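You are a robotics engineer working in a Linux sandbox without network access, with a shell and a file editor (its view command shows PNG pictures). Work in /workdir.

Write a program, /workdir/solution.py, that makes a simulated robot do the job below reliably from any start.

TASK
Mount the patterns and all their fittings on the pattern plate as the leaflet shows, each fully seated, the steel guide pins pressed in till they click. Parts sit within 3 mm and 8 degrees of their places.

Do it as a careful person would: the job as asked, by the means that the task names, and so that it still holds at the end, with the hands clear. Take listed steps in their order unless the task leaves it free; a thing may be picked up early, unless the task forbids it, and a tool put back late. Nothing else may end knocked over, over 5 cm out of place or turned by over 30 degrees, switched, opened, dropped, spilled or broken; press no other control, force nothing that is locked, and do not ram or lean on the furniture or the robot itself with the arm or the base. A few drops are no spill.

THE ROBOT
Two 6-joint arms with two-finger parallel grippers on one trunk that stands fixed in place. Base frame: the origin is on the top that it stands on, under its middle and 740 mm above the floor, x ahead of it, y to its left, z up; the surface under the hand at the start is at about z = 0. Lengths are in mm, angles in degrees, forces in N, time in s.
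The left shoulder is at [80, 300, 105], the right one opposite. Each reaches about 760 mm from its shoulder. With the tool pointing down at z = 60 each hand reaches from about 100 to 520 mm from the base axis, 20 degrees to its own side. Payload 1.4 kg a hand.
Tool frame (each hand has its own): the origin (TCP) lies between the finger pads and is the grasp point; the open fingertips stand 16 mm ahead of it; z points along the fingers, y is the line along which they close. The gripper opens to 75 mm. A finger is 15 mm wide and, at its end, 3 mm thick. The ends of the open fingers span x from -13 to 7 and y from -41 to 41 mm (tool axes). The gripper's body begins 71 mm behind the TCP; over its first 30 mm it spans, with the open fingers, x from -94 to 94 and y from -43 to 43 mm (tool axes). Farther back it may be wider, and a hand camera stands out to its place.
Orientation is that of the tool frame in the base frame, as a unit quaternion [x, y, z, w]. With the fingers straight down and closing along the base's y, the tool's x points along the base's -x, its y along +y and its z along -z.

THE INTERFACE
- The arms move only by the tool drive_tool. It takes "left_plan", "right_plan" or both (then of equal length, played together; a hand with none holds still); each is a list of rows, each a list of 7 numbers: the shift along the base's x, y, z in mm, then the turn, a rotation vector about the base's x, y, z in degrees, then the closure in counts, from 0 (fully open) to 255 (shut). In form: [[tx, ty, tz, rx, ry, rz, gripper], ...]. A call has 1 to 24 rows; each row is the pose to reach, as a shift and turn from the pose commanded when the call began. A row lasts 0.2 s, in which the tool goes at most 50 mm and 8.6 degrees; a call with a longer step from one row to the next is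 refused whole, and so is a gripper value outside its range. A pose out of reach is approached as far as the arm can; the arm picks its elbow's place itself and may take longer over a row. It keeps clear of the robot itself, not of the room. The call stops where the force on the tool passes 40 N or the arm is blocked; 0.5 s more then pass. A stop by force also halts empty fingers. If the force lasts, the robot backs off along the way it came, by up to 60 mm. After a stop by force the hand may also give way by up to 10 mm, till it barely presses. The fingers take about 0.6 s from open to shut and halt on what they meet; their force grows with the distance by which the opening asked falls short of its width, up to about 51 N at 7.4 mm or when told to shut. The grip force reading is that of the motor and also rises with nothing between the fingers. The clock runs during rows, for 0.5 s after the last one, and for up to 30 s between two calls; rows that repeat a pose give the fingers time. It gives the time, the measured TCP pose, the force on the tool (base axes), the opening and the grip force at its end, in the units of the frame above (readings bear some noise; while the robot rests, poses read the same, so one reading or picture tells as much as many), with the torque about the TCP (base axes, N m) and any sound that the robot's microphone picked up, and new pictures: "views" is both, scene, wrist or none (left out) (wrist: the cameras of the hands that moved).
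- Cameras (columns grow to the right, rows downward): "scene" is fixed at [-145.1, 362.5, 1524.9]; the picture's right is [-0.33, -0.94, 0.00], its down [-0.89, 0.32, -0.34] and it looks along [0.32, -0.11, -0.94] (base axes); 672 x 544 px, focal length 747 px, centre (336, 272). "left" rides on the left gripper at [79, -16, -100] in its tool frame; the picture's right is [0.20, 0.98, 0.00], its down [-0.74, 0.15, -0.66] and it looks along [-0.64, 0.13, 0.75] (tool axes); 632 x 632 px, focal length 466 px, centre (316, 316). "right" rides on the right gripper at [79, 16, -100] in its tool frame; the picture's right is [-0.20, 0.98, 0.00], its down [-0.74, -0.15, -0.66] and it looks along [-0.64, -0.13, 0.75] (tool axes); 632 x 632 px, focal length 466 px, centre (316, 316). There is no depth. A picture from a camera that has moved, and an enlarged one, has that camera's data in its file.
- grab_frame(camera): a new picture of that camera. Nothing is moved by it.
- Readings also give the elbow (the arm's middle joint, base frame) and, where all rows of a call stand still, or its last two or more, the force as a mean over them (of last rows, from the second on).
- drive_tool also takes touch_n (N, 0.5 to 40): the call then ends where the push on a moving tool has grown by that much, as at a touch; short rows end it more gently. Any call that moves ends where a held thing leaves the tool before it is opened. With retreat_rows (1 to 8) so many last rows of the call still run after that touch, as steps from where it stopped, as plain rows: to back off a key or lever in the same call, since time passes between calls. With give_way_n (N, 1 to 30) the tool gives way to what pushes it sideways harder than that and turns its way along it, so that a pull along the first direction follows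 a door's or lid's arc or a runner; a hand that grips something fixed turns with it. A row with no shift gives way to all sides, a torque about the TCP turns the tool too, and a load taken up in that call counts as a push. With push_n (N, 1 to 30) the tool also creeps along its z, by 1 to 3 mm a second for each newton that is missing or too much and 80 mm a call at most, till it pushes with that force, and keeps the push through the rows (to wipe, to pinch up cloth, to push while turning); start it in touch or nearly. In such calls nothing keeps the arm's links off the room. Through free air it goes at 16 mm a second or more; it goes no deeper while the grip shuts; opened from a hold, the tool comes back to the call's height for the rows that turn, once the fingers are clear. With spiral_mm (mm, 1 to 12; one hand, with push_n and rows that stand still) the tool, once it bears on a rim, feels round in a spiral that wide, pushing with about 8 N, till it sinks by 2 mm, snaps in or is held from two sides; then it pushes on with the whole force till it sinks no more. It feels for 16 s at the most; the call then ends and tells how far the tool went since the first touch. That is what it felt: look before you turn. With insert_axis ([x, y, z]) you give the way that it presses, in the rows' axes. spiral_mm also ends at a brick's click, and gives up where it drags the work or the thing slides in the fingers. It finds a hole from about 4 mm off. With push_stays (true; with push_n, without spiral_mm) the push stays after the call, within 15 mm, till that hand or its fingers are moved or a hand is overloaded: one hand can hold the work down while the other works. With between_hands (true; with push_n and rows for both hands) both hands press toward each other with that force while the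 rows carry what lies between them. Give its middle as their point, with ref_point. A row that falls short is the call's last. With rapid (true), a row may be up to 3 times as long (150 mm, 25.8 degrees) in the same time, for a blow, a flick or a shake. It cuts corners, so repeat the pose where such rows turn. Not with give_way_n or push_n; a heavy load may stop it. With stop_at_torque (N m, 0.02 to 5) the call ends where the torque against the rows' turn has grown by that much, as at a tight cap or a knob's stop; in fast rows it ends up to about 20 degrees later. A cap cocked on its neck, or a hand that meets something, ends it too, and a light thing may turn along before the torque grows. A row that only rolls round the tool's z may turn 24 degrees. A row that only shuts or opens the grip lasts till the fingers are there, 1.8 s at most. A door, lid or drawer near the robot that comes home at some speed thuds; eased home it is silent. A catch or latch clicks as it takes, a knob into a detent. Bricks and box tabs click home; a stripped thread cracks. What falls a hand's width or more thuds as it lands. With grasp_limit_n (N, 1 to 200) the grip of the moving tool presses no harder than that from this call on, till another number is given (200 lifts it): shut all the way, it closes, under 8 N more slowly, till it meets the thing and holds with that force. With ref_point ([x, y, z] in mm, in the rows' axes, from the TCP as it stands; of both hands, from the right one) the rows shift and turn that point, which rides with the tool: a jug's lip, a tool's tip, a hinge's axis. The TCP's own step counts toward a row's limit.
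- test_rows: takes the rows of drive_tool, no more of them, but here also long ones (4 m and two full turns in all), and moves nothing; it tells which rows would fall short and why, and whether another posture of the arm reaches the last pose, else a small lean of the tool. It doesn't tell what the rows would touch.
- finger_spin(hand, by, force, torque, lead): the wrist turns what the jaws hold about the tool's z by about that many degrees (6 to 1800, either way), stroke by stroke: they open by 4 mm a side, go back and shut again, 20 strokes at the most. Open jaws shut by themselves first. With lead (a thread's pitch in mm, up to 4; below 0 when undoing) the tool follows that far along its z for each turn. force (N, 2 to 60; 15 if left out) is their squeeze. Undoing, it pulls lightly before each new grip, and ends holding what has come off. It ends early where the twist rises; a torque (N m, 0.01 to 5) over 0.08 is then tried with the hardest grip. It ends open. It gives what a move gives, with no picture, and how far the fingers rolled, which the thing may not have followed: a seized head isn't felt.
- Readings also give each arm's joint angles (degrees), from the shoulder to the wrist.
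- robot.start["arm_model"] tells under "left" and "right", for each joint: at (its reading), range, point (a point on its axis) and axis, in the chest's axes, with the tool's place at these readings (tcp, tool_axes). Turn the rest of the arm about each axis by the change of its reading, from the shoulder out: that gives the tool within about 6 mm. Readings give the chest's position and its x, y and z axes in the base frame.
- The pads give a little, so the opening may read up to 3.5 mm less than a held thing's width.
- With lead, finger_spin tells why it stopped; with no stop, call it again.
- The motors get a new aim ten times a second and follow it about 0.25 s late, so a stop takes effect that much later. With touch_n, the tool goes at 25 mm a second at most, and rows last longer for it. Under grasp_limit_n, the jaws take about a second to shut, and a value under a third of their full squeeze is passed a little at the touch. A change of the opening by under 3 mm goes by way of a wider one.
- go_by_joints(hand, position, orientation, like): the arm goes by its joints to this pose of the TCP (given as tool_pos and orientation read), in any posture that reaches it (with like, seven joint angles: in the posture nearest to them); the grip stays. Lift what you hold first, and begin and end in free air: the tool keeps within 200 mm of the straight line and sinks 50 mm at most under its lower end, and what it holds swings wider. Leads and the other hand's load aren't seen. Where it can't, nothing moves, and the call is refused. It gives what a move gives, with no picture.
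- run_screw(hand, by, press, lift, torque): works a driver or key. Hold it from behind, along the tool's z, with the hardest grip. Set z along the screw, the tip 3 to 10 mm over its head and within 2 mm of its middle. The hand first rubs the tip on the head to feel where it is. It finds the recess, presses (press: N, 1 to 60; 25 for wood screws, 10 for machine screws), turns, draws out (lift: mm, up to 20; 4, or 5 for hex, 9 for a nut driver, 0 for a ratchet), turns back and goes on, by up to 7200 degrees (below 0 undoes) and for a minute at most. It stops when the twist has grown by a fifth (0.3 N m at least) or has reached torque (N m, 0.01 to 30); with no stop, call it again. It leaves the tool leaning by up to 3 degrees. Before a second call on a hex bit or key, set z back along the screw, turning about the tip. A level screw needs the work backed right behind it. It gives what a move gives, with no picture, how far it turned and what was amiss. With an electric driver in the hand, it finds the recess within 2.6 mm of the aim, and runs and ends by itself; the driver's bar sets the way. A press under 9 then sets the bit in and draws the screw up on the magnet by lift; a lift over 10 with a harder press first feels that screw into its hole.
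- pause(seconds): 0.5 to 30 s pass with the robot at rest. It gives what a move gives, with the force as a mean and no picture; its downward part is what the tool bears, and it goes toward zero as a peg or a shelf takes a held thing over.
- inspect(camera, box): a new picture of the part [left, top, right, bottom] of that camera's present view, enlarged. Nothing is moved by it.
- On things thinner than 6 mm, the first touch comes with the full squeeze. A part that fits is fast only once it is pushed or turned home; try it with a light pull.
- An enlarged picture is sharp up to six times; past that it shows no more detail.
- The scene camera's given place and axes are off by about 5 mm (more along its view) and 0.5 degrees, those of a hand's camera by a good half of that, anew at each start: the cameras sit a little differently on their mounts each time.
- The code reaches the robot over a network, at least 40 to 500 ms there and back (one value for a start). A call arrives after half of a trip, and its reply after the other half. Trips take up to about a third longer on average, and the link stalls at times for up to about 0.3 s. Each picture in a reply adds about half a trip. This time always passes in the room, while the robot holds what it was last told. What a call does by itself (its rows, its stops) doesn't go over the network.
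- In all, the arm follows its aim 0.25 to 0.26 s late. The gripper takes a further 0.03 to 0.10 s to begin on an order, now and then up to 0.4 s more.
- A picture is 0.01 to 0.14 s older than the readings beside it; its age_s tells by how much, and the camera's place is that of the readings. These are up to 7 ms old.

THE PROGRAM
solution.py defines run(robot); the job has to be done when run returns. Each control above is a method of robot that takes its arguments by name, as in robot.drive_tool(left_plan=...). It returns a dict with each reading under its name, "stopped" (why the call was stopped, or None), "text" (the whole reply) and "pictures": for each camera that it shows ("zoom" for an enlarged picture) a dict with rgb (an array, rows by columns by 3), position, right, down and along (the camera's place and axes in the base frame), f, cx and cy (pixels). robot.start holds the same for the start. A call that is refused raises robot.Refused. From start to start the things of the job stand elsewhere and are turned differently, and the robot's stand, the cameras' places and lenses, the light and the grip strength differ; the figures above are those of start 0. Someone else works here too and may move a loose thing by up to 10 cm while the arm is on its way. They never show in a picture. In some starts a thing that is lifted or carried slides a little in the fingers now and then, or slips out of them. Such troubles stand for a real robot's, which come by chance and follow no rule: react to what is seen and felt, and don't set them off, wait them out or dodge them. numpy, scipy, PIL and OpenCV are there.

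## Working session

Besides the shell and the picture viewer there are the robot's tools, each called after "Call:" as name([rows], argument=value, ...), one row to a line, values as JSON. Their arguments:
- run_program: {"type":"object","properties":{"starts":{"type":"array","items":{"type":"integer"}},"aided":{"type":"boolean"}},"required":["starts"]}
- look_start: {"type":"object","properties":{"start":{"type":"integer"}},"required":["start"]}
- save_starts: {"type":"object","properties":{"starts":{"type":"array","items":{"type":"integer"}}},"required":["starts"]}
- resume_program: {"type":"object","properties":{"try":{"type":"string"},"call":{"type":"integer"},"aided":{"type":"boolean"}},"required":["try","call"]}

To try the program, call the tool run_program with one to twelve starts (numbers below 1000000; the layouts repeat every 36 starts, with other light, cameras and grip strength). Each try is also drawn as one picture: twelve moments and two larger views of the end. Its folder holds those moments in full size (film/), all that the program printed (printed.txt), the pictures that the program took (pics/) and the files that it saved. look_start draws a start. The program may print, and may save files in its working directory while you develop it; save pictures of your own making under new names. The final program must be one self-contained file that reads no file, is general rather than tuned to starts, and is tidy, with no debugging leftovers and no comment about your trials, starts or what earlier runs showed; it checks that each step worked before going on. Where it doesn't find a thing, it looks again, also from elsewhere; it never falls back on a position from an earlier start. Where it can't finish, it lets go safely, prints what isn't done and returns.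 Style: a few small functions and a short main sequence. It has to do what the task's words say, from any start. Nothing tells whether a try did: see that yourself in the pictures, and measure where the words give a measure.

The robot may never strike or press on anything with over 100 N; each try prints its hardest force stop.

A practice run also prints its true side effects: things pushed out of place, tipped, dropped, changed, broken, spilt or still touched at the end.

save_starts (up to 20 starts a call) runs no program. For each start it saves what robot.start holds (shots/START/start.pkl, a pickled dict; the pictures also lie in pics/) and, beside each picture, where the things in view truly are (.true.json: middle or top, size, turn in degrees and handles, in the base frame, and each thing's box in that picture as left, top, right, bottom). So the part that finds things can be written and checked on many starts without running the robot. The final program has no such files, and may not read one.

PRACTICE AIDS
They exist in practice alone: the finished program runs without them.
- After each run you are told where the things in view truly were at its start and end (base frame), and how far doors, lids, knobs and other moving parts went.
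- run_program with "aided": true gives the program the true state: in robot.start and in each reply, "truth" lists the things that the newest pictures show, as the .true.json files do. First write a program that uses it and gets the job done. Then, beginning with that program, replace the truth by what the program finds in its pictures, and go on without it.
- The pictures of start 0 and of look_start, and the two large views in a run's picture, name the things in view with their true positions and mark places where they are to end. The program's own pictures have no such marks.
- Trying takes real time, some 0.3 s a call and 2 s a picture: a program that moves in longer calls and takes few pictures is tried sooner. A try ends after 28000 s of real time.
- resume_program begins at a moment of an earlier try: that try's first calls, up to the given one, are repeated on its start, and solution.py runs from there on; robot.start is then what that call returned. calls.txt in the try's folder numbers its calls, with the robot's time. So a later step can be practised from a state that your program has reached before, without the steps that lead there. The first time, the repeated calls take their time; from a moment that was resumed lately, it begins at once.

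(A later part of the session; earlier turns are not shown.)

```bash
cd /workdir; cat src/e_room.py src/f_survey.py
```

```text
# --------------------------------------------------------------- obstacles

MAP_CORNER, MAP_SIZE = np.array([-400, -1000]), (2000, 1400)
MAST = [column(0, 0, 55, 0, 50), column(0, 0, 42, 50, 130)] + [column(-20 * k, 0, 32, 100 + 54 * k, 170 + 60 * k) for k in range(11)]
FEET = [column(60, y, *size) for y in (300, -300) for size in ((38, 0, 60), (48, 60, 150))]
SOLES = [slab(box(60, y, 72, 200), 2) for y in (300, -300)]


def surface(solid, step):
    """Points on the sides of a solid that is given as two rectangles."""
    rings = []
    for share in np.linspace(0, 1, 2 + int(norm(solid[0] - solid[1], axis=1).min() / step)):
        ring = (solid[0] + share * (solid[1] - solid[0]))[[0, 1, 3, 2]]
        rings += [ring, between(ring, *along(ring, step))]
    return np.vstack(rings)


def gripper_probes(opening):
    """Points on the fingertips, and on the rest of the gripper."""
    solids = gripper_solids(opening)
    underside = np.insert(grid((-90, 0, 15), (-40, 40, 16)), 2, -59, 1)
    return np.vstack([surface(s, 5) for s in solids[[0, 2]]]), np.vstack([surface(s, 14) for s in solids[[1, 3, 4]]] + [underside])


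class Room:
    """The heights of all that stands on the table, and of the underside of what hangs over it."""

    def __init__(self, solids, hanging=()):
        self.solids = sorted(solids, key=lambda s: s[:, Z].max())
        self.hanging, self.maps = sorted(hanging, key=lambda s: -s[:, Z].min()), {}

    def levels(self, margin, rise):
        if (margin, rise) not in self.maps:
            floor, ceiling = self.maps[margin, rise] = [np.full(MAP_SIZE, z, np.int16) for z in (min(rise, 8), 5000)]
            marks = [(floor, s, s[:, Z].max() + rise + 0.99) for s in self.solids] + [(ceiling, s, s[:, Z].min() - margin) for s in self.hanging]
            for levels, solid, z in marks:
                corners = np.round((solid[hull(solid[:, :2]), :2] - MAP_CORNER) * 4).astype(np.int32)
                cv2.fillConvexPoly(levels, corners, int(z), shift=2)
                cv2.polylines(levels, [corners], True, int(z), int(2 * margin), shift=2)
        return self.maps[margin, rise]

    def headroom(self, points, margin, rise):
        """How far each set of points is from coming too near: by a margin to the sides, or by a rise above anything."""
        cells = (np.nan_to_num(points[..., :2]) - MAP_CORNER + 0.5).astype(int).clip(0, (MAP_SIZE[1] - 1, MAP_SIZE[0] - 1))
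        floor, ceiling = (levels[cells[..., Y], cells[..., X]] for levels in self.levels(margin, rise))
        return np.minimum(points[..., Z] - floor, ceiling - points[..., Z]).min(-1)

    def clear(self, points, margin, rise=None):
        return self.headroom(points, margin, margin if rise is None else rise) >= 0

    def admits(self, arm, q, opening, margin, load=None, rise=None):
        """For each set of joints, whether the arm and its load (points in the tool frame) keep the margin."""
        good = ~np.isnan(q).any(-1)
        tips, rest = gripper_probes(opening)
        for points, extra, above_all in ((tips, 0, rise), (load, 0, rise), (rest, 2, None)):
            if points is not None and good.any():
                good[good] = self.clear(apply(arm.tool(q[good]), points), margin + extra, above_all)
        if good.any():
            good[good] = self.clear(np.concatenate(arm.solids(q[good])[-4:], -2), margin + 2)
        return good


def routes(arm, start, goal):
    """Joint paths from start to goal, the low ones first and then ever higher and wider ones."""
    def raised(q, share):
        return q + share * (TUCKED - q) * (0, 1, 1, 1, 0.5, 0)

    yield [goal]
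    ends = arm.tool(np.array([start, goal]))
    for rise in (0, 20, 45, 80):
        yield [*arm.joints(lifted(ends, ends[:, Z, 3].max() + rise - ends[:, Z, 3])), goal]
    for share in (0.1, 0.2, 0.35, 0.6, 1):
        yield [raised((start + goal) / 2, share), goal]
        yield [raised(start, share), raised(goal, share), goal]
    for _ in range(40):
        yield [raised(q, RANDOM.uniform(0.1, 1)) + RANDOM.normal(0, (8, 8, 8, 8, 20, 20)) for q in (start, goal)] + [goal]


def find_route(arm, room, goal, load=None):
    """The corners of a path that keeps well clear of everything once it has left its ends."""
    for margin, leeway in ((16, 5), (8, 5), (3, 5), (8, 30), (8, 70)):
        for route in routes(arm, arm.q, goal):
            corners = np.vstack([arm.q, route])
            if not (arm.leeway(corners[1:-1]) > 0).all() or (fold(corners[1:-1]) > SAFE_FOLD).any():
                continue
            lengths = np.r_[0, np.cumsum(abs(np.diff(corners, axis=0)) @ (9, 8, 6, 4, 3, 1.5) + 1)]
            path = blend(corners, np.interp(np.arange(0, lengths[-1], 18), lengths, np.arange(len(corners))))
            if fold(path).max() > max(SAFE_FOLD, *fold(corners)) + 0.5:
                continue
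            place = arm.tool(path)[:, :3, 3]
            gone, left = norm(place - place[0], axis=1), norm(place - place[-1], axis=1)
            checked = ((gone > leeway) | (place[:, Z] < place[0, Z] - 5)) & (left > 5)
            near = np.minimum(gone, left) < 30
            if room.admits(arm, path[checked & ~near], arm.opening, margin, load).all() \
                    and room.admits(arm, path[checked & near], arm.opening, 2, load).all():
                return corners[1:]
    raise Failure("no free way for the arm")


# ---------------------------------------------------- calibration and survey

ARM_DOUBT = np.array([8, 8, 4, 1, 1, 2, 0.01, 3, 3, 3, 3, 3, 2.5, 2.5, 4, 0.4, 0.4, 0.4])
UNSEEN = [slab(box(290, 0, 900, 1900), 100)]


@dataclass
class Sighting:
    arm: Arm
    q: np.ndarray
    local: np.ndarray  # the plate's pose in the camera's frame
    weight: np.ndarray


def adjust(arms, plate, sightings):
    """Find the arms' errors and the plate's place that explain all sightings best."""
    q, weights = np.array([s.q for s in sightings]), np.array([s.weight for s in sightings])
    measured, doubt = inv([s.local for s in sightings]), np.r_[ARM_DOUBT, ARM_DOUBT, 30, 30, 10]

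    def misfit(x):
        cameras = np.zeros((len(q), 4, 4))
        for k, arm in enumerate(arms):
            own = [s.arm is arm for s in sightings]
            cameras[own] = arm.camera(q[own], x[18 * k:18 * k + 18])
        errors = untwist(measured @ inv(cameras) @ plate.pose @ flat(*x[36:38], 0, x[38]))
        return np.r_[(weights @ errors[..., None]).ravel(), x / doubt]

    start = np.r_[arms[0].errors, arms[1].errors, 0, 0, 0]
    x = least_squares(misfit, start, x_scale=doubt, loss="soft_l1", f_scale=2.5, max_nfev=12).x
    arms[0].errors, arms[1].errors = x[:18], x[18:36]
    plate.pose = plate.pose @ flat(*x[36:38], 0, x[38])


class Bench:
    """The robot and all that is known of what stands before it."""

    def __init__(self, robot):
        self.robot = robot
        self.arms = [Arm(robot, "left"), Arm(robot, "right")]
        self.plate, self.things, self.mounted, self.sightings, self.unseen = None, [], [], [], UNSEEN
        self.last_seen, first = {}, self.overview(robot.start)
        self.table, self.leaflet = find_table(first), find_leaflet(first)

    def overview(self, reply=None):
        picture = (reply or self.robot.grab_frame(camera="scene"))["pictures"]["scene"]
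        return View(picture, camera_pose(picture))

    def walls(self):
        """Walls and other furniture may begin a little beyond the table's far edge and ends."""
        (_, right), (back, left) = self.table
        return [slab(box(x, y, length, width), 2000) for x, y, length, width in
                ((back + 190, 0, 400, 3000), (300, max(left + 100, 430) + 500, 2000, 1000), (300, min(right - 100, -430) - 500, 2000, 1000))]

    def missing(self):
        return WANTED - Counter(thing.kind for thing in self.things)

    def lacking(self):
        return WANTED - Counter(thing.kind for thing in self.mounted)

    def parts(self):
        return [thing for thing in self.things if thing.kind not in ("plate", "rack")]

    def loose(self):
        return [thing for thing in self.things if thing.kind in WANTED and thing not in self.mounted]

    def forget(self, thing, point):
        """Strike a thing from the list; it is to be sought round the point."""
        self.things.remove(thing)
        self.last_seen[thing.kind] = point * (1, 1, 0)

    def level(self, point):
        """The height of what lies under a point; None where no part can be."""
        low, high = self.table
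        if (point[:2] < low - 40).any() or (point[:2] > high + 40).any() or min(norm(point[:2] - a.foot[:2, 3]) for a in self.arms) < 50:
            return None
        boards = [thing for thing in self.things if thing not in self.parts()]
        return PLATE_TOP * any((abs(apply(inv(t.pose), [point])[0]) < t.shape.corners.max(0))[:2].all() for t in boards)

    def other(self, arm):
        return self.arms[arm is self.arms[0]]

    def room(self, arm=None, without=None):
        """All that an arm must keep clear of, the other arm at its rest included."""
        standing = [solid for thing in self.things if thing is not without for solid in thing.solids]
        idle = self.other(arm).solids(self.other(arm).rest) if arm else []
        return Room(MAST + FEET + SOLES + self.walls() + self.leaflet.solids + self.unseen + standing, idle)

    def travel(self, arm, goal, room=None):
        """Bring an arm to a joint setting, with the other one out of its way."""
        if goal is not arm.rest:
            self.park(self.other(arm))
        load = arm.held and apply(arm.hold, arm.held.shape.probes)
        arm.follow(find_route(arm, room or self.room(arm, arm.held), goal, load))

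    def park(self, arm):
        if abs(arm.rest - arm.q).max() > 8:
            self.travel(arm, arm.rest)

    def choose_rest(self, arm, swings):
        """Let the arm rest folded up, swung outward by the first of these angles for which there is room."""
        options = FOLDED + np.outer(swings, (arm.side, 0, 0, 0, 0, 0))
        arm.rest = options[np.append(Room(self.walls()).admits(arm, options[:-1], WIDE_OPEN, 25), True).argmax()]

    def look(self, arm):
        idle = self.other(arm)
        return arm.look(MAST + FEET + idle.solids(idle.q))


def viewpoints(arm, room, targets, near, far, count=8000):
    """Joint settings in free air from which the hand's camera looks at one of the targets."""
    distance, heading, dip, roll, aside = RANDOM.uniform((near, 0, 35, 0, -12), (far, 360, 88, 360, 12), (count, 5)).T
    sight = pose(RANDOM.choice(targets, count), rot(Z, heading) @ rot(Y, 90 + dip) @ rot(Z, roll))
    cameras = sight @ pose(np.outer(distance, (0, 0, -1)), rot(Y, aside) @ rot(X, -16))
    q = arm.joints(cameras @ inv(arm.mount @ twist(arm.errors[12:])))
    q = q[(abs(q[:, 0]) < 120) & (q[:, 1] > -40) & (q[:, 2] > 38) & (q[:, 3] > -20) & (abs(q[:, 4]) < 70) & (fold(q) < SAFE_FOLD)]
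    return q[room.admits(arm, q, WIDE_OPEN, 25)]


def sees(view, cameras, points, border_px):
    """For each pose of a view's camera and each point, the distance at which it is seen; else infinity."""
    mask = cv2.erode(view.open, np.ones((2 * border_px, 2 * border_px)), borderValue=0)
    local = apply(inv(cameras), points)
    distance = norm(local, axis=-1)
    steep = cameras[..., None, Z, 3] - points[:, Z] > 0.42 * distance
    return np.where((read(mask, view.pixels(local)) > 0) & (local[..., Z] > 60) & steep, distance, np.inf)


def clarity(view, cameras, points):
    return np.clip((700 - sees(view, cameras, points, 20)) / 250, 0, 1)


def tour(start, stops):
    """The stops in an order that keeps the moves short."""
    stops = list(stops)
    while stops:
        start = stops.pop(int(np.argmin([norm((stop - start) * (2, 1, 1, 1, 1, 1)) for stop in stops])))
        yield start


def sight_plate(view, plate, swing):
    """Fit the plate in a view whose camera may be turned by up to swing degrees from where it is thought."""
    turns = grid(*[(-swing, swing, swing / 8)] * 2, (-swing, swing, swing / 3))
    poses = view.camera @ twist(np.c_[0 * turns, turns]) @ inv(view.camera) @ plate.pose
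    rough = Thing("plate", poses[recess_match(view, poses).argmax()])
    found = fit(view, [rough], (20, 20, 20, 4, 4, 4), 16, rough.pose)
    if found.share < 0.6 or found.count < 150:
        return None
    local = inv(view.camera) @ found.move @ rough.pose
    unsteady = untwist(inv(local) @ twist(np.diag([0.25] * 3 + [0.05] * 3)) @ local)
    return Sighting(view.arm, view.q, local, np.linalg.cholesky(inv(4 * found.spread + unsteady.T @ unsteady)).T)


def views_from(bench, arm, room, stops):
    """A view from each of the stops that the arm can get to."""
    for q in stops:
        try:
            bench.travel(arm, q, room)
        except Failure:
            continue
        yield bench.look(arm)


def calibrate(bench, arm, count=10):
    """Look at the plate from many postures, and learn from that where the arm truly is."""
    room, done, views = bench.room(arm), [], []
    edge = apply(bench.plate.pose, RECESS_EDGE[::10])
    stops = viewpoints(arm, room, edge, 200, 520, 24000)
    distance = sees(arm.blank_view(arm.q), arm.camera(stops), edge, 40)
    worth = (350 / np.maximum(distance, 350)).mean(1)
    stops = stops[np.argsort(-worth)[:len(stops) // 3]]
    chosen = [stops[0]]
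    while len(chosen) < count:
        chosen.append(stops[norm((stops[:, None] - chosen) * (1.5, 1.5, 1, 1, 0.7, 0.5), axis=2).min(1).argmax()])
    for view in views_from(bench, arm, room, tour(chosen[0], chosen)):
        views.append(view)
        seen = sight_plate(view, bench.plate, 11 if len(done) < 4 else 5)
        if seen:
            done.append(seen)
            adjust(bench.arms, bench.plate, bench.sightings + done)
    bench.sightings += done
    for view in views:
        view.camera = arm.camera(view.q)
    return views


def sweep(bench, arm, places, times, earlier=(), limit=12):
    """Views that, with the earlier ones, show each of the places several times and from different sides."""
    room, wanted, chosen = bench.room(arm), np.full(len(places), float(times)), []
    for view in earlier:
        wanted = np.maximum(wanted - clarity(view, view.camera, places), 0)
    stops = viewpoints(arm, room, places[wanted >= np.median(wanted)], 260, 520, 12000)
    if not len(stops):
        return []
    cameras = arm.camera(stops)
    worth = clarity(arm.blank_view(arm.q), cameras, places)
    while len(chosen) < limit:
        gain = np.minimum(worth, wanted) @ wanted ** 2
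        best = gain.argmax()
        if gain[best] < 0.01 * len(places):
            break
        chosen.append(stops[best])
        wanted = np.maximum(wanted - worth[best], 0)
        worth *= np.clip(norm(cameras[:, :3, 3] - cameras[best, :3, 3], axis=1) / 120, 0, 1)[:, None] ** 0.3
    return list(views_from(bench, arm, room, tour(arm.q, chosen)))


def territory(bench, arm):
    """Places on the table that this arm is to search."""
    low, high = bench.table
    places = np.insert(grid((low[X] + 20, high[X] - 60, 30), (low[Y] + 40, high[Y] - 40, 30)), 2, 20, 1)
    own, other = (norm(places[:, :2] - a.foot[:2, 3], axis=1) for a in (arm, bench.other(arm)))
    return places[(own > 70) & (own < 740) & (own < other + 60)]
```

```bash
cd /workdir; cat src/g_find.py src/h_plan.py
```

```text
# ------------------------------------------------------- finding the parts

BEARINGS = RING[::2, :2]
RESTING = (12, 12, 2, 1.5, 1.5, 12)  # how far a guess at a resting thing may be off
TUMBLED = (5, 5, 5, 8, 8, 8)  # one at a thing that may lie anyhow
STILL = (1, 1, 0.5, 0.3, 0.3, 0.3)  # and a pose that is only being checked


def cleaned(mask, size):
    return cv2.morphologyEx(mask.astype(np.uint8), cv2.MORPH_OPEN, np.ones((size, size)))


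def colour_masks(view):
    """Masks of what stands out from the table, each with the colours that a part there may have."""
    r, g, b = np.moveaxis(np.log(view.rgb + 8), -1, 0)
    red, gold = r - g, g - b
    table = ((view.open > 0) & (abs(red + gold - 0.5) < 0.3) & (abs(red - gold) < 0.2))[::4, ::4]
    red0, gold0, light0 = (np.median(np.append(a[::4, ::4][table], usual)) for a, usual in ((red, 0.22), (gold, 0.22), (r, 5)))
    grey = (red + gold < (red0 + gold0) / 2) & (red + gold > -0.5) & (red > -0.3)
    masks = [(red - red0 > 0.25, ["red"]), ((gold - gold0 > 0.25) & (abs(red - red0) < 0.3), ["yellow"]),
             ((red < -0.3) & (gold > 0), ["green"]), ((red + gold < -0.5) & (gold < 0), ["blue"]),
             (grey, ["black", "steel"]), (grey & (r < light0 - 0.5), ["black"])]
    return [(cleaned(mask & view.open, 3), colours) for mask, colours in masks]


def patches(view):
    """The outline of each patch that the view shows whole, with the colours that a part there may have."""
    inner = cv2.erode(view.open, np.ones((5, 5)), borderValue=0)
    for mask, colours in colour_masks(view):
        for contour in cv2.findContours(mask, cv2.RETR_EXTERNAL, cv2.CHAIN_APPROX_NONE)[0]:
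            outline = contour[:, 0].astype(float)
            if len(outline) > 12 and read(inner, outline).mean() > 0.85:
                yield outline, colours


def covered(view, things):
    return view.paint(np.zeros_like(view.open), [solid for thing in things for solid in thing.solids], 1, 4)


def match_outline(view, outline, points, stance, level, turns):
    """The resting pose in which the points cover the outline best, and by how many mm they miss it."""
    reach = (outline @ BEARINGS.T).max(0) + 0.5
    anchor = apply(stance, points).mean(0)
    uv = np.tile(outline.mean(0), (len(turns), 1))
    for _ in range(3):
        places = view.ground(uv, level + anchor[Z])
        poses = pose(places, rot(Z, turns)) @ pose(-anchor) @ stance
        miss = reach - (view.project(apply(poses, points)) @ BEARINGS.T).max(1)
        uv += 2 * miss @ BEARINGS / len(BEARINGS)
    miss = np.sqrt((miss ** 2).mean(1)) * view.local(places)[:, Z] / view.focal
    return poses[miss.argmin()], miss.min()


def guesses(bench, view, outline, kinds):
    """Things that would look like the outline, the likeliest first."""
    found = []
    for kind in kinds:
        shape = SHAPES[kind]
        for lying, stance in enumerate(shape.stances):
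            turns = np.arange(0, 360 if lying else shape.symmetry or 1, 6)
            cap = shape.corners[shape.corners[:, Z] > 2 * shape.centre[Z] - 1]
            for points in [shape.corners] + [cap] * (shape.colour in ("steel", "black") and not lying):
                for level in (0, PLATE_TOP):
                    sunk = shape.peg * (level > 0 and not lying)
                    T, miss = match_outline(view, outline, points, stance, level - sunk, turns)
                    thing = Thing(kind, T, level if sunk else -10)
                    if miss < (9 if lying and shape.colour == "steel" else 5) and bench.level(thing.middle) == level:
                        found.append((miss, thing))
    return [thing for _, thing in sorted(found, key=lambda entry: entry[0])[:3]]


def showing(view, thing, others):
    """How much of a thing a view shows."""
    if view.local(thing.middle)[Z] < 60:
        return 0
    uv = view.project(thing.corners)
    return read(view.open, uv).mean() > 0.4 and (read(unhidden(view, thing, others), uv) == 2).mean()


def confirm(thing, views, others=(), reach=10, sigma=RESTING):
    """Move a thing, in the ways it may be far off, to where the nearest views show it, and score how well they agree."""
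    nearest = sorted(views, key=lambda view: norm(view.local(thing.middle)))
    fits = [fit(view, [thing], sigma, reach, others=others) for view in islice((v for v in nearest if showing(v, thing, others) > 0.7), 4)]
    thing.score = sum(found.share for found in fits) / (len(fits) + 0.25)
    fits = [found for found in fits if found.share > 0.5]
    if fits and sigma is not STILL:
        axes, free, step = pose(thing.middle), np.greater(sigma, 3), np.zeros(6)
        weights = np.array([inv(found.spread + np.eye(6))[free][:, free] for found in fits])
        moves = np.array([untwist(inv(axes) @ found.move @ axes)[free] for found in fits])
        step[free] = np.linalg.solve(weights.sum(0), np.einsum("nij,nj->i", weights, moves))
        thing.pose = axes @ twist(step) @ inv(axes) @ thing.pose
    return thing


def overlap(a, b):
    """Whether the centre of one thing lies within the other."""
    return any(outside(t.corners[hull(t.corners[:, :2])], other.middle[None])[0] < 2 for t, other in ((a, b), (b, a)))


def identify(bench, views):
    """Add the parts that the views show and that are not yet known."""
    found, parts = [], bench.parts()
    for view in views:
        known = parts + [t for t in found if t.score > 0.7]
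        taken = covered(view, known + [bench.leaflet])
        for outline, colours in patches(view):
            if read(taken, outline).mean() < 0.6:
                options = guesses(bench, view, outline, [kind for kind in WANTED if SHAPES[kind].colour in colours])
                found += [confirm(thing, views, known) for thing in options]
    for thing in sorted(found, key=lambda t: -t.score):
        if thing.score > (0.58 if thing.kind in bench.missing() else 0.68) and not any(overlap(thing, t) for t in parts):
            parts.append(thing)
            bench.things.append(thing)
            if len(views) < 20: print("    new", thing.kind, thing.middle, round(thing.score, 2), round(thing.pose[Z, Z], 1))  #DBG


def observe(bench, view, wanted=None):
    """Bring the loose parts up to date with a close view."""
    for thing in bench.loose():
        if thing is not view.arm.held and norm(view.local(thing.middle)) < 350 and showing(view, thing, bench.things) > 0.7:
            seen = confirm(replace(thing), [view], [t for t in bench.things if t is not thing], 16)
            if seen.score > 0.4:
                thing.pose = seen.pose
            elif thing is wanted or sum(t.kind == thing.kind for t in bench.things) > WANTED[thing.kind]:
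                print("    gone", thing.kind, thing.middle, round(seen.score, 2))  #DBG
                bench.forget(thing, thing.middle)
    identify(bench, [view])


def traces(bench, view):
    """Masks of a view: the patches of edges that nothing known explains, and the bare table or plate."""
    (front, right), (back, left) = bench.table + [[20], [-20]]
    plain = view.paint(np.zeros_like(view.open), [np.array(block((front, back), (right, left), 0), float)], 1)
    view.paint(plain, [solid for thing in bench.things if thing is not bench.plate for solid in thing.solids] + SOLES, 0, 6)
    view.paint(plain, bench.leaflet.solids + MAST + [apply(bench.plate.pose, LETTERING)], 0, 12)
    for edge, depth in ((RECESS_EDGE, PLATE_TOP - RECESS_FLOOR), (PLATE_RIM, PLATE_TOP)):
        for ends in view.project(apply(bench.plate.pose, edge[:, None] - [(0, 0, 0), (0, 0, depth)])).clip(-999, 1999):
            cv2.line(plain, *ends.astype(int), 0, 13)
    plain &= cv2.erode(view.open, np.ones((9, 9)))
    light = cv2.GaussianBlur(np.log(view.rgb + 30), (0, 0), 1.2)
    sharp = cleaned(plain & (norm(np.dstack(np.gradient(light, axis=(0, 1))), axis=2) > 0.035), 2)
    joined = cv2.morphologyEx(sharp, cv2.MORPH_CLOSE, np.ones((21, 21)))
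    for contour in cv2.findContours(joined, cv2.RETR_EXTERNAL, cv2.CHAIN_APPROX_SIMPLE)[0]:
        cv2.fillConvexPoly(joined, cv2.convexHull(contour), 1)
    return cleaned(cv2.erode(joined, np.ones((3, 3))), 7), plain > joined


def stray_spots(bench, views, places):
    """The middles of the spaces round the places that several views show filled by something unknown, the surest first."""
    points = places[:, None] + grid((-10, 10, 10), (-10, 10, 10), (-12, 44, 8))
    votes = sum(read(np.subtract(*traces(bench, view), dtype=np.float32), view.project(points))
                * (view.local(points)[..., Z] > 60) for view in views) + np.zeros(points.shape[:2])
    points, votes, spots = points[votes >= 2], votes[votes >= 2], []
    while len(votes):
        near = norm((points - points[votes.argmax()])[:, :2], axis=1) < 60
        spots.append(np.average(points[near], 0, (votes[near] / votes.max()) ** 4))
        points, votes = points[~near], votes[~near]
    return spots


def tumbled_poses(views, masks, shape, spot):
    """The poses in which a part best fills the unexplained patches round a spot without sticking out of them."""
    points, clues = shape.corners[::1 + len(shape.corners) // 70] - shape.centre, []
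    for view, (fresh, bare) in zip(views, masks):
        scale, uv = view.local(spot)[Z] / view.focal, np.argwhere(fresh)[:, ::-1]
        uv = uv[norm(uv - view.project(spot), axis=1) * scale < norm(points, axis=1).max() + 15]
        depth = cv2.distanceTransform(bare.astype(np.uint8), cv2.DIST_L2, 3)
        clues.append((view, scale, (uv @ BEARINGS.T).max(0, initial=-1e4), depth * scale))

    def misfit(poses):
        corners = apply(poses, points)
        total = (-corners[..., Z].min(1)).clip(0)
        for view, scale, reach, depth in clues:
            uv = view.project(corners)
            total += ((reach - (uv @ BEARINGS.T).max(1)) * scale).clip(0, 8).mean(1) + 3 * read(depth, uv).clip(0, 8).mean(1)
        return total

    poses = pose(spot, twist(RANDOM.normal(0, 50, (1500, 6)) * (1, 1, 1, 1, 1, 0))[:, :3, :3] @ rot(Z, RANDOM.uniform(0, 360, 1500)))
    poses = poses[np.argsort(misfit(poses))]
    for count, size in zip(np.geomspace(250, 6, 30).astype(int), np.geomspace(1, 0.08, 30)):
        steps = twist(RANDOM.normal(0, size, (count, 1500 // count, 6)) * (7, 7, 7, 15, 15, 15))
        steps[:, 0] = np.eye(4)
        tries = poses[:count, None] @ steps
        costs = misfit(tries.reshape(-1, 4, 4)).reshape(count, -1)
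        poses = tries[np.arange(count), costs.argmin(1)][np.argsort(costs.min(1))]
    return poses @ pose(-shape.centre)


def make_out(bench, views, spot):
    """The missing part that the views show best at a spot, however it lies."""
    masks = [traces(bench, view) for view in views]
    found = [Thing(kind, T) for kind in bench.missing() for T in tumbled_poses(views, masks, SHAPES[kind], spot)]
    for thing, (reach, sigma) in product(found, ((10, TUMBLED), (6, TUMBLED), (4, STILL))):
        confirm(thing, views, bench.things, reach, sigma)
    print("FALLEN", bench.robot.n, spot, [(t.kind[:5], t.middle.round().tolist(), t.pose[:3, Z].round(2).tolist(), round(float(t.score), 2)) for t in sorted(found, key=lambda t: -t.score)[:3]])  #DBG
    return max(found, key=lambda thing: thing.score)


def examine(bench, arm, spot):
    """Look at a spot from all round, and add the part that is there."""
    missing, views = bench.missing(), sweep(bench, arm, spot[None], 6, limit=6)
    for view in views:
        shift = sight_assembly(bench, view, spot)
        view.camera = view.camera if shift is None else inv(shift) @ view.camera
    identify(bench, views)
    if bench.missing() == missing:
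        for spot in stray_spots(bench, views, spot * (1, 1, 0) + grid((-30, 30, 30), (-30, 30, 30), (20, 20, 1)))[:1]:
            thing = make_out(bench, views, spot)
            bench.things += [thing] * int(thing.score > 0.4)


def search(bench, kind, near=None, views=()):
    """Look for a part that is missing: round the place where it was, or else all over the table."""
    views, examined = list(views), []
    for radius, arm in product((np.inf,) if near is None else (50, 140, 260), sorted(bench.arms, key=lambda a: a.strain(near))):
        places = territory(bench, arm)
        places = places if near is None else places[norm(places - near, axis=1) < radius]
        if len(places) and kind in bench.missing():
            bench.unseen = UNSEEN
            more = sweep(bench, arm, places, 3, views, 8)
            identify(bench, more)
            views += more
            for spot in stray_spots(bench, views, places)[:3] if kind in bench.missing() else ():
                if kind in bench.missing() and all(norm(spot - other) > 40 for other in examined):
                    examined.append(spot)
                    examine(bench, min(bench.arms, key=lambda a: a.strain(spot)), spot)
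            bench.unseen = []


def locate_plate(bench):
    """Find the plate with the fixed camera, swinging the arms aside where they hide it."""
    plates = [find_plate(bench.overview(bench.robot.start))]
    for swings in ((70, 35, 0), (0,), (105, 50), (35, 0)):
        for arm in bench.arms:
            bench.choose_rest(arm, swings)
            bench.park(arm)
        plates.append(find_plate(bench.overview()))
        if max(plate.score for plate in plates) > 0.22:
            break
    for arm in bench.arms:
        bench.choose_rest(arm, (70, 35, 0))
    return max(plates, key=lambda plate: plate.score)


def survey(bench):
    """Learn where the arms truly are, and where everything stands."""
    for arm in bench.arms:
        arm.follow(arm.q + (TUCKED - arm.q) * (0, 0.5, 0.5, 0.5, 0, 0))
    bench.plate = plate = locate_plate(bench)
    leaflet, views = inv(plate.pose) @ bench.leaflet.pose, []
    for arm in bench.arms:
        views += calibrate(bench, arm)
        bench.leaflet.pose = plate.pose @ leaflet
        views += sweep(bench, arm, territory(bench, arm), 3, [view for view in views if view.arm is arm])
    for view in views:
        view.camera = view.arm.camera(view.q)
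    bench.mounted = [plate] + [Thing("bush", plate.pose @ flat(x, y, PLATE_TOP), PLATE_TOP) for x, y in BUSHES]
    bench.things = bench.mounted + find_rack(bench, views)
    identify(bench, views[::-1])
    bench.unseen = []
    for kind in bench.missing():
        search(bench, kind, views=views)


def find_rack(bench, views):
    """The rack, as the brightest patch of wood in a map put together from the views."""
    places = np.stack(np.broadcast_arrays(np.arange(-150, 900, 4)[:, None], np.arange(-950, 950, 4), RACK_TOP), -1)
    total, count = np.zeros((2, *places.shape[:2]))
    for view in views:
        r, g, b = np.moveaxis(np.log(view.rgb + 8), -1, 0)
        wood = (view.open > 0) & (r - b > 0.2) & (r - g < 0.4) & (g - b < 0.7)
        if wood.any():
            uv, local = view.project(places), view.local(places)
            weight = read(wood.astype(np.uint8), uv) * (local[..., Z] > 60) / norm(local, axis=2) ** 2
            total += weight * (read(g, uv) - np.percentile(g[wood], 35) > 0.25)
            count += weight
    bright = cleaned(total > 0.6 * count + 1e-7, 7)
    options = []
    for contour in cv2.findContours(bright, cv2.RETR_EXTERNAL, cv2.CHAIN_APPROX_NONE)[0]:
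        (x, y), size, turn = cv2.minAreaRect(places[contour[:, 0, 1], contour[:, 0, 0], :2].astype(np.float32))
        options.append((norm(np.sort(size) - (122, 253)), flat(x, y, 0, turn + 90 * (size[0] < size[1]))))
    return [Thing("rack", T, score=miss) for miss, T in sorted(options, key=lambda option: option[0])[:1] if miss < 80]


# ---------------------------------------------------------------- planning

PAD = np.array([-2, 0, 10])  # the middle of the fingertips' pads
ALL_ROUND = range(0, 360, 15)
TILTS = [-90, -60, -50, -45, *range(-40, 41, 10), 45, 50, 55, 60, 75, 90]
FROM_THE_PEG = [-135, -120, -105, 105, 120, 135]  # more tilts, for a pin that lies pointing away
SPARE = 14  # by how much the fingers open beyond what they take
HOVER = 45

# Where a part may be taken, the best first: x of the place, width, heights of the fingertips, headings of the hand,
# shifts along the heading.
GRIPS = {
    "sprue base": [(0, 46, (6, 9, 12), ALL_ROUND, (0,))],
    "runner bar": [(6, 18, (6, 9), (180,), (0, -14, 14, -40, 40)), (6, 18, (6, 9), (0,), (0, -14, 14, -40, 40)),
                   (53.5, 34, (6, 9, 12), ALL_ROUND, (0,))],
    "gate block": [(0, 18, (6, 8, 10), (90, 270), (0, -2, 2, -4, 4)), (0, 26, (4, 7, 9), (0, 180), (0, -3, 3))],
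    "flange pattern": [(0, 38, (20, 22), ALL_ROUND, (0,)), (0, 52, (6,), (0, 180), (0,))],
    "wheel pattern": [(0, 56, (8, 12, 15), ALL_ROUND, (0,))],
    "bearing pattern": [(0, 30, (26, 33), (0, 180), (0,)), (0, 48, (22, 24), (90, 270), (0,))],
    "lever pattern": [(-22.5, 34, (19.5, 21), ALL_ROUND, (0,))],
    "core print": [(0, 22, (13, 16, 19), ALL_ROUND, (0, -4, 4))],
    "sprue pin": [(0, 24, (38, 50, 27, 63), ALL_ROUND, (0, -4, 4))],
    "riser pin": [(0, 28, (28, 37, 20), ALL_ROUND, (0, -4, 4))],
    "guide pin": [(0, 16, (27, 36, 20), ALL_ROUND, (0, -4, 4))],
}


@dataclass
class Grasps:
    tools: np.ndarray  # the tool's poses in the part's frame
    holds: np.ndarray  # the same once the fingers, if they came askew, have squared the part
    askew: np.ndarray
    widths: np.ndarray
    openings: np.ndarray
    drawbacks: np.ndarray
    family: np.ndarray  # the same for grasps that the part's symmetry makes alike


@cache
def grasps(kind):
    shape, rows = SHAPES[kind], []
    for k, (x, width, heights, headings, shifts) in enumerate(GRIPS[kind]):
        for variant, (height, shift, tilt) in enumerate(product(heights, shifts, TILTS + FROM_THE_PEG * (shape.peg > 0))):
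            drawback = 2 * k + 0.4 * heights.index(height) + 0.25 * shifts.index(shift) + (shift / 25) ** 2
            for heading, askew in product(headings, (0, -18, 18, -32, 32) if 30 <= abs(tilt) <= 50 and headings is not ALL_ROUND else (0,)):
                rows.append((x, height, shift, heading, askew, tilt, width, drawback + abs(askew) / 2,
                             (k * 1000 + variant) * 360 + heading % (shape.symmetry or 1)))
    x, height, shift, heading, askew, tilt, width, drawback, family = np.array(rows).T
    height = height + abs(rot(Y, tilt)[:, Z]) @ (7, 0, 6)
    pads = np.c_[x, 0 * x, height] + rot(Z, heading)[:, :, X] * shift[:, None]
    tools, holds = (pose(pads, pointing(heading + turn, tilt)) @ pose(-PAD) for turn in (askew, 0))
    opening = np.minimum(width + SPARE + 30 * (askew != 0), WIDE_OPEN)
    itself, free = Room([solid + (0, 0, 200) for solid in shape.solids]), np.ones(len(rows), bool)
    for poses, gaps in ((holds, width + 8), (tools, opening)):
        for w in set(gaps):
            free[gaps == w] &= itself.clear(apply(lifted(poses[gaps == w], 200), np.vstack(gripper_probes(w))), 1)
    return Grasps(*(a[free] for a in (tools, holds, askew != 0, width, opening, drawback)), np.unique(family[free], return_inverse=True)[1])


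def hover_height(thing):
    return max(HOVER, thing.corners[:, Z].max() - thing.pose[Z, 3] - 10)


def vouched(arm, way, cost, spare):
    """The costs of some grasps; of those that fold the arm far, only the ones that the robot has vouched for."""
    folds = fold(way).max(0)
    unsure = np.isfinite(cost) & (folds > SAFE_FOLD)
    sure, answers = np.where(unsure, np.inf, cost), []
    while unsure.any() and cost[unsure].min() < sure.min() + 4 and sum(answers) < 8 and len(answers) < 120:
        k = np.where(unsure, cost, np.inf).argmin()
        answers.append(fine := arm.may_fold(way[::-1, k], spare))
        alike = unsure & (abs(way[0] - way[0, k]).max(1) < 7) & ((folds < folds[k] + 0.5) if fine else (folds > folds[k] - 1))
        sure[alike], unsure[alike] = cost[alike] if fine else np.inf, False
    return vouched(arm, way, cost + 6, 1) if answers and sure.min() == np.inf and spare > 1 else sure


def effort(arm, room, thing, T, which=True, ask=False):
    """How awkward each of the chosen grasps is with the thing at T; infinite where it can't be done."""
    options = grasps(thing.kind)
    cost, tools = np.full(len(options.tools), np.inf), T @ options.tools
    which = which & (abs(tools[:, Z, Y]) < 0.55) & (tools[:, Z, Z] < -0.5)
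    tools, openings, askew = tools[which], options.openings[which], options.askew[which]
    way = arm.joints(np.array([arm.above(tools, height) for height in (0, 15, hover_height(replace(thing, pose=T)))]), 3)
    q = way[0] + 0 * way.sum(0)
    swept = apply(tools[askew] @ inv(options.holds[which][askew]), thing.shape.probes)
    q[np.flatnonzero(askew)[~room.clear(swept * (1, 1, 0) + (0, 0, 9), 6)]] = np.nan
    tight = np.full(len(q), np.inf)
    for opening in set(openings):
        free = (openings == opening) & ~np.isnan(q[:, 0])
        for margin, drawback in ((2, 3), (4, 1.5), (7, 0.5), (12, 0)):
            free[free] = room.admits(arm, q[free], opening, margin, rise=1)
            tight[free] = drawback
    lean = np.degrees(np.arccos(-tools[:, Z, Z].clip(-1, 1)))
    cramped = (1 - arm.leeway(way).min(0) / (20, 20, 35, 15, 25, 18, 30, 10)).clip(0) ** 2 @ (4, 4, 5, 4, 4, 4, 8, 4)
    shunned = sum(4 * np.exp(-norm((q - setting) / (8, 8, 12, 15, 15, 30), axis=1) ** 2) for setting in arm.shunned)
    leaning = (lean / (18 if thing.kind == "guide pin" else 30)) ** 2 + (q[:, 4] / 50) ** 2 + (tools[:, Z, Y] / 0.15) ** 2
    total = np.nan_to_num(tight + cramped + shunned + leaning, nan=np.inf, posinf=np.inf)
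    total[(fold(way).max(0) > SAFE_FOLD) & (not ask)] = np.inf
    cost[which] = vouched(arm, way, total + options.drawbacks[which], 2.5) - options.drawbacks[which]
    return cost


@dataclass
class Move:
    cost: float
    arm: Arm
    grasp: int
    target: np.ndarray  # where the thing goes
    final: bool = False


def best_move(arm, thing, taking, target, placing):
    """The cheapest pair of like grasps for taking a thing and for setting it down at the target."""
    options = grasps(thing.kind)
    placing, cheapest = np.where(options.askew, np.inf, placing), np.full(len(placing), np.inf)
    np.minimum.at(cheapest, options.family, placing)
    total = taking + options.drawbacks + cheapest[options.family]
    take = total.argmin()
    place = np.where(options.family == options.family[take], placing, np.inf).argmin()
    return Move(total[take], arm, take, target @ options.holds[place] @ inv(options.holds[take]))


def kin(kind, cost, most=12):
    """The grasps that are like one of the cheapest."""
    options = grasps(kind)
    ranked = options.family[np.argsort(cost + options.drawbacks)[:np.isfinite(cost).sum()]]
    return np.isin(options.family, list(dict.fromkeys(ranked))[:most])


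def waypoints(bench, thing, goal, takers, placers, count=40):
    """Poses on free parts of the table in which a thing may be set down to be taken anew."""
    room, stances = bench.room(without=thing), thing.shape.stances[:1 + (thing.pose[Z, Z] < 0.5)]
    spots = np.insert(RANDOM.uniform((150, bench.table[0, Y] + 90), (560, bench.table[1, Y] - 90), (3000, 2)), 2, 0, 1)
    poses = pose(spots, rot(Z, RANDOM.uniform(0, 360, len(spots)))) @ np.array(stances)[RANDOM.integers(len(stances), size=len(spots))]
    poses = poses[room.clear(apply(poses, thing.shape.probes) * (1, 1, 0) + (0, 0, 9), 30)]
    strain = sum(np.min([abs(norm(poses[:, :2, 3] - arm.foot[:2, 3], axis=1) - 340).clip(60) for arm in arms or bench.arms], 0)
                 for arms in (takers, placers))
    detour = sum(norm(poses[:, :2, 3] - T[:2, 3], axis=1) for T in (thing.pose, goal))
    return poses[np.argsort(strain + detour / 8 + RANDOM.uniform(0, 100, len(poses)))[:count]]


def plan(bench, thing, goal):
    """The next move that brings a thing to its goal, or to where it can be taken anew."""
    rooms = {arm: bench.room(arm, thing) for arm in bench.arms}
    taking, placing = ({arm: effort(arm, rooms[arm], thing, T, ask=True) for arm in rooms} for T in (thing.pose, lifted(goal, 2)))
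    best = min((replace(best_move(arm, thing, taking[arm], goal, placing[arm]), final=True) for arm in rooms), key=lambda m: m.cost)
    if best.cost > 12:
        useful = {arm: kin(thing.kind, taking[arm]) | kin(thing.kind, placing[arm]) for arm in rooms}
        able = [[arm for arm in rooms if costs[arm].min() < 10] for costs in (taking, placing)]
        for T in waypoints(bench, thing, goal, *able):
            there = {arm: effort(arm, rooms[arm], thing, T, useful[arm]) for arm in rooms}
            first = min((best_move(arm, thing, taking[arm], T, there[arm]) for arm in rooms), key=lambda m: m.cost)
            onward = min(best_move(arm, thing, there[arm], goal, placing[arm]).cost for arm in rooms)
            first.cost += 6 + min(onward, 30 + norm(T[:2, 3] - goal[:2, 3]) / 20)
            best = min(best, first, key=lambda m: m.cost)
    return best
```

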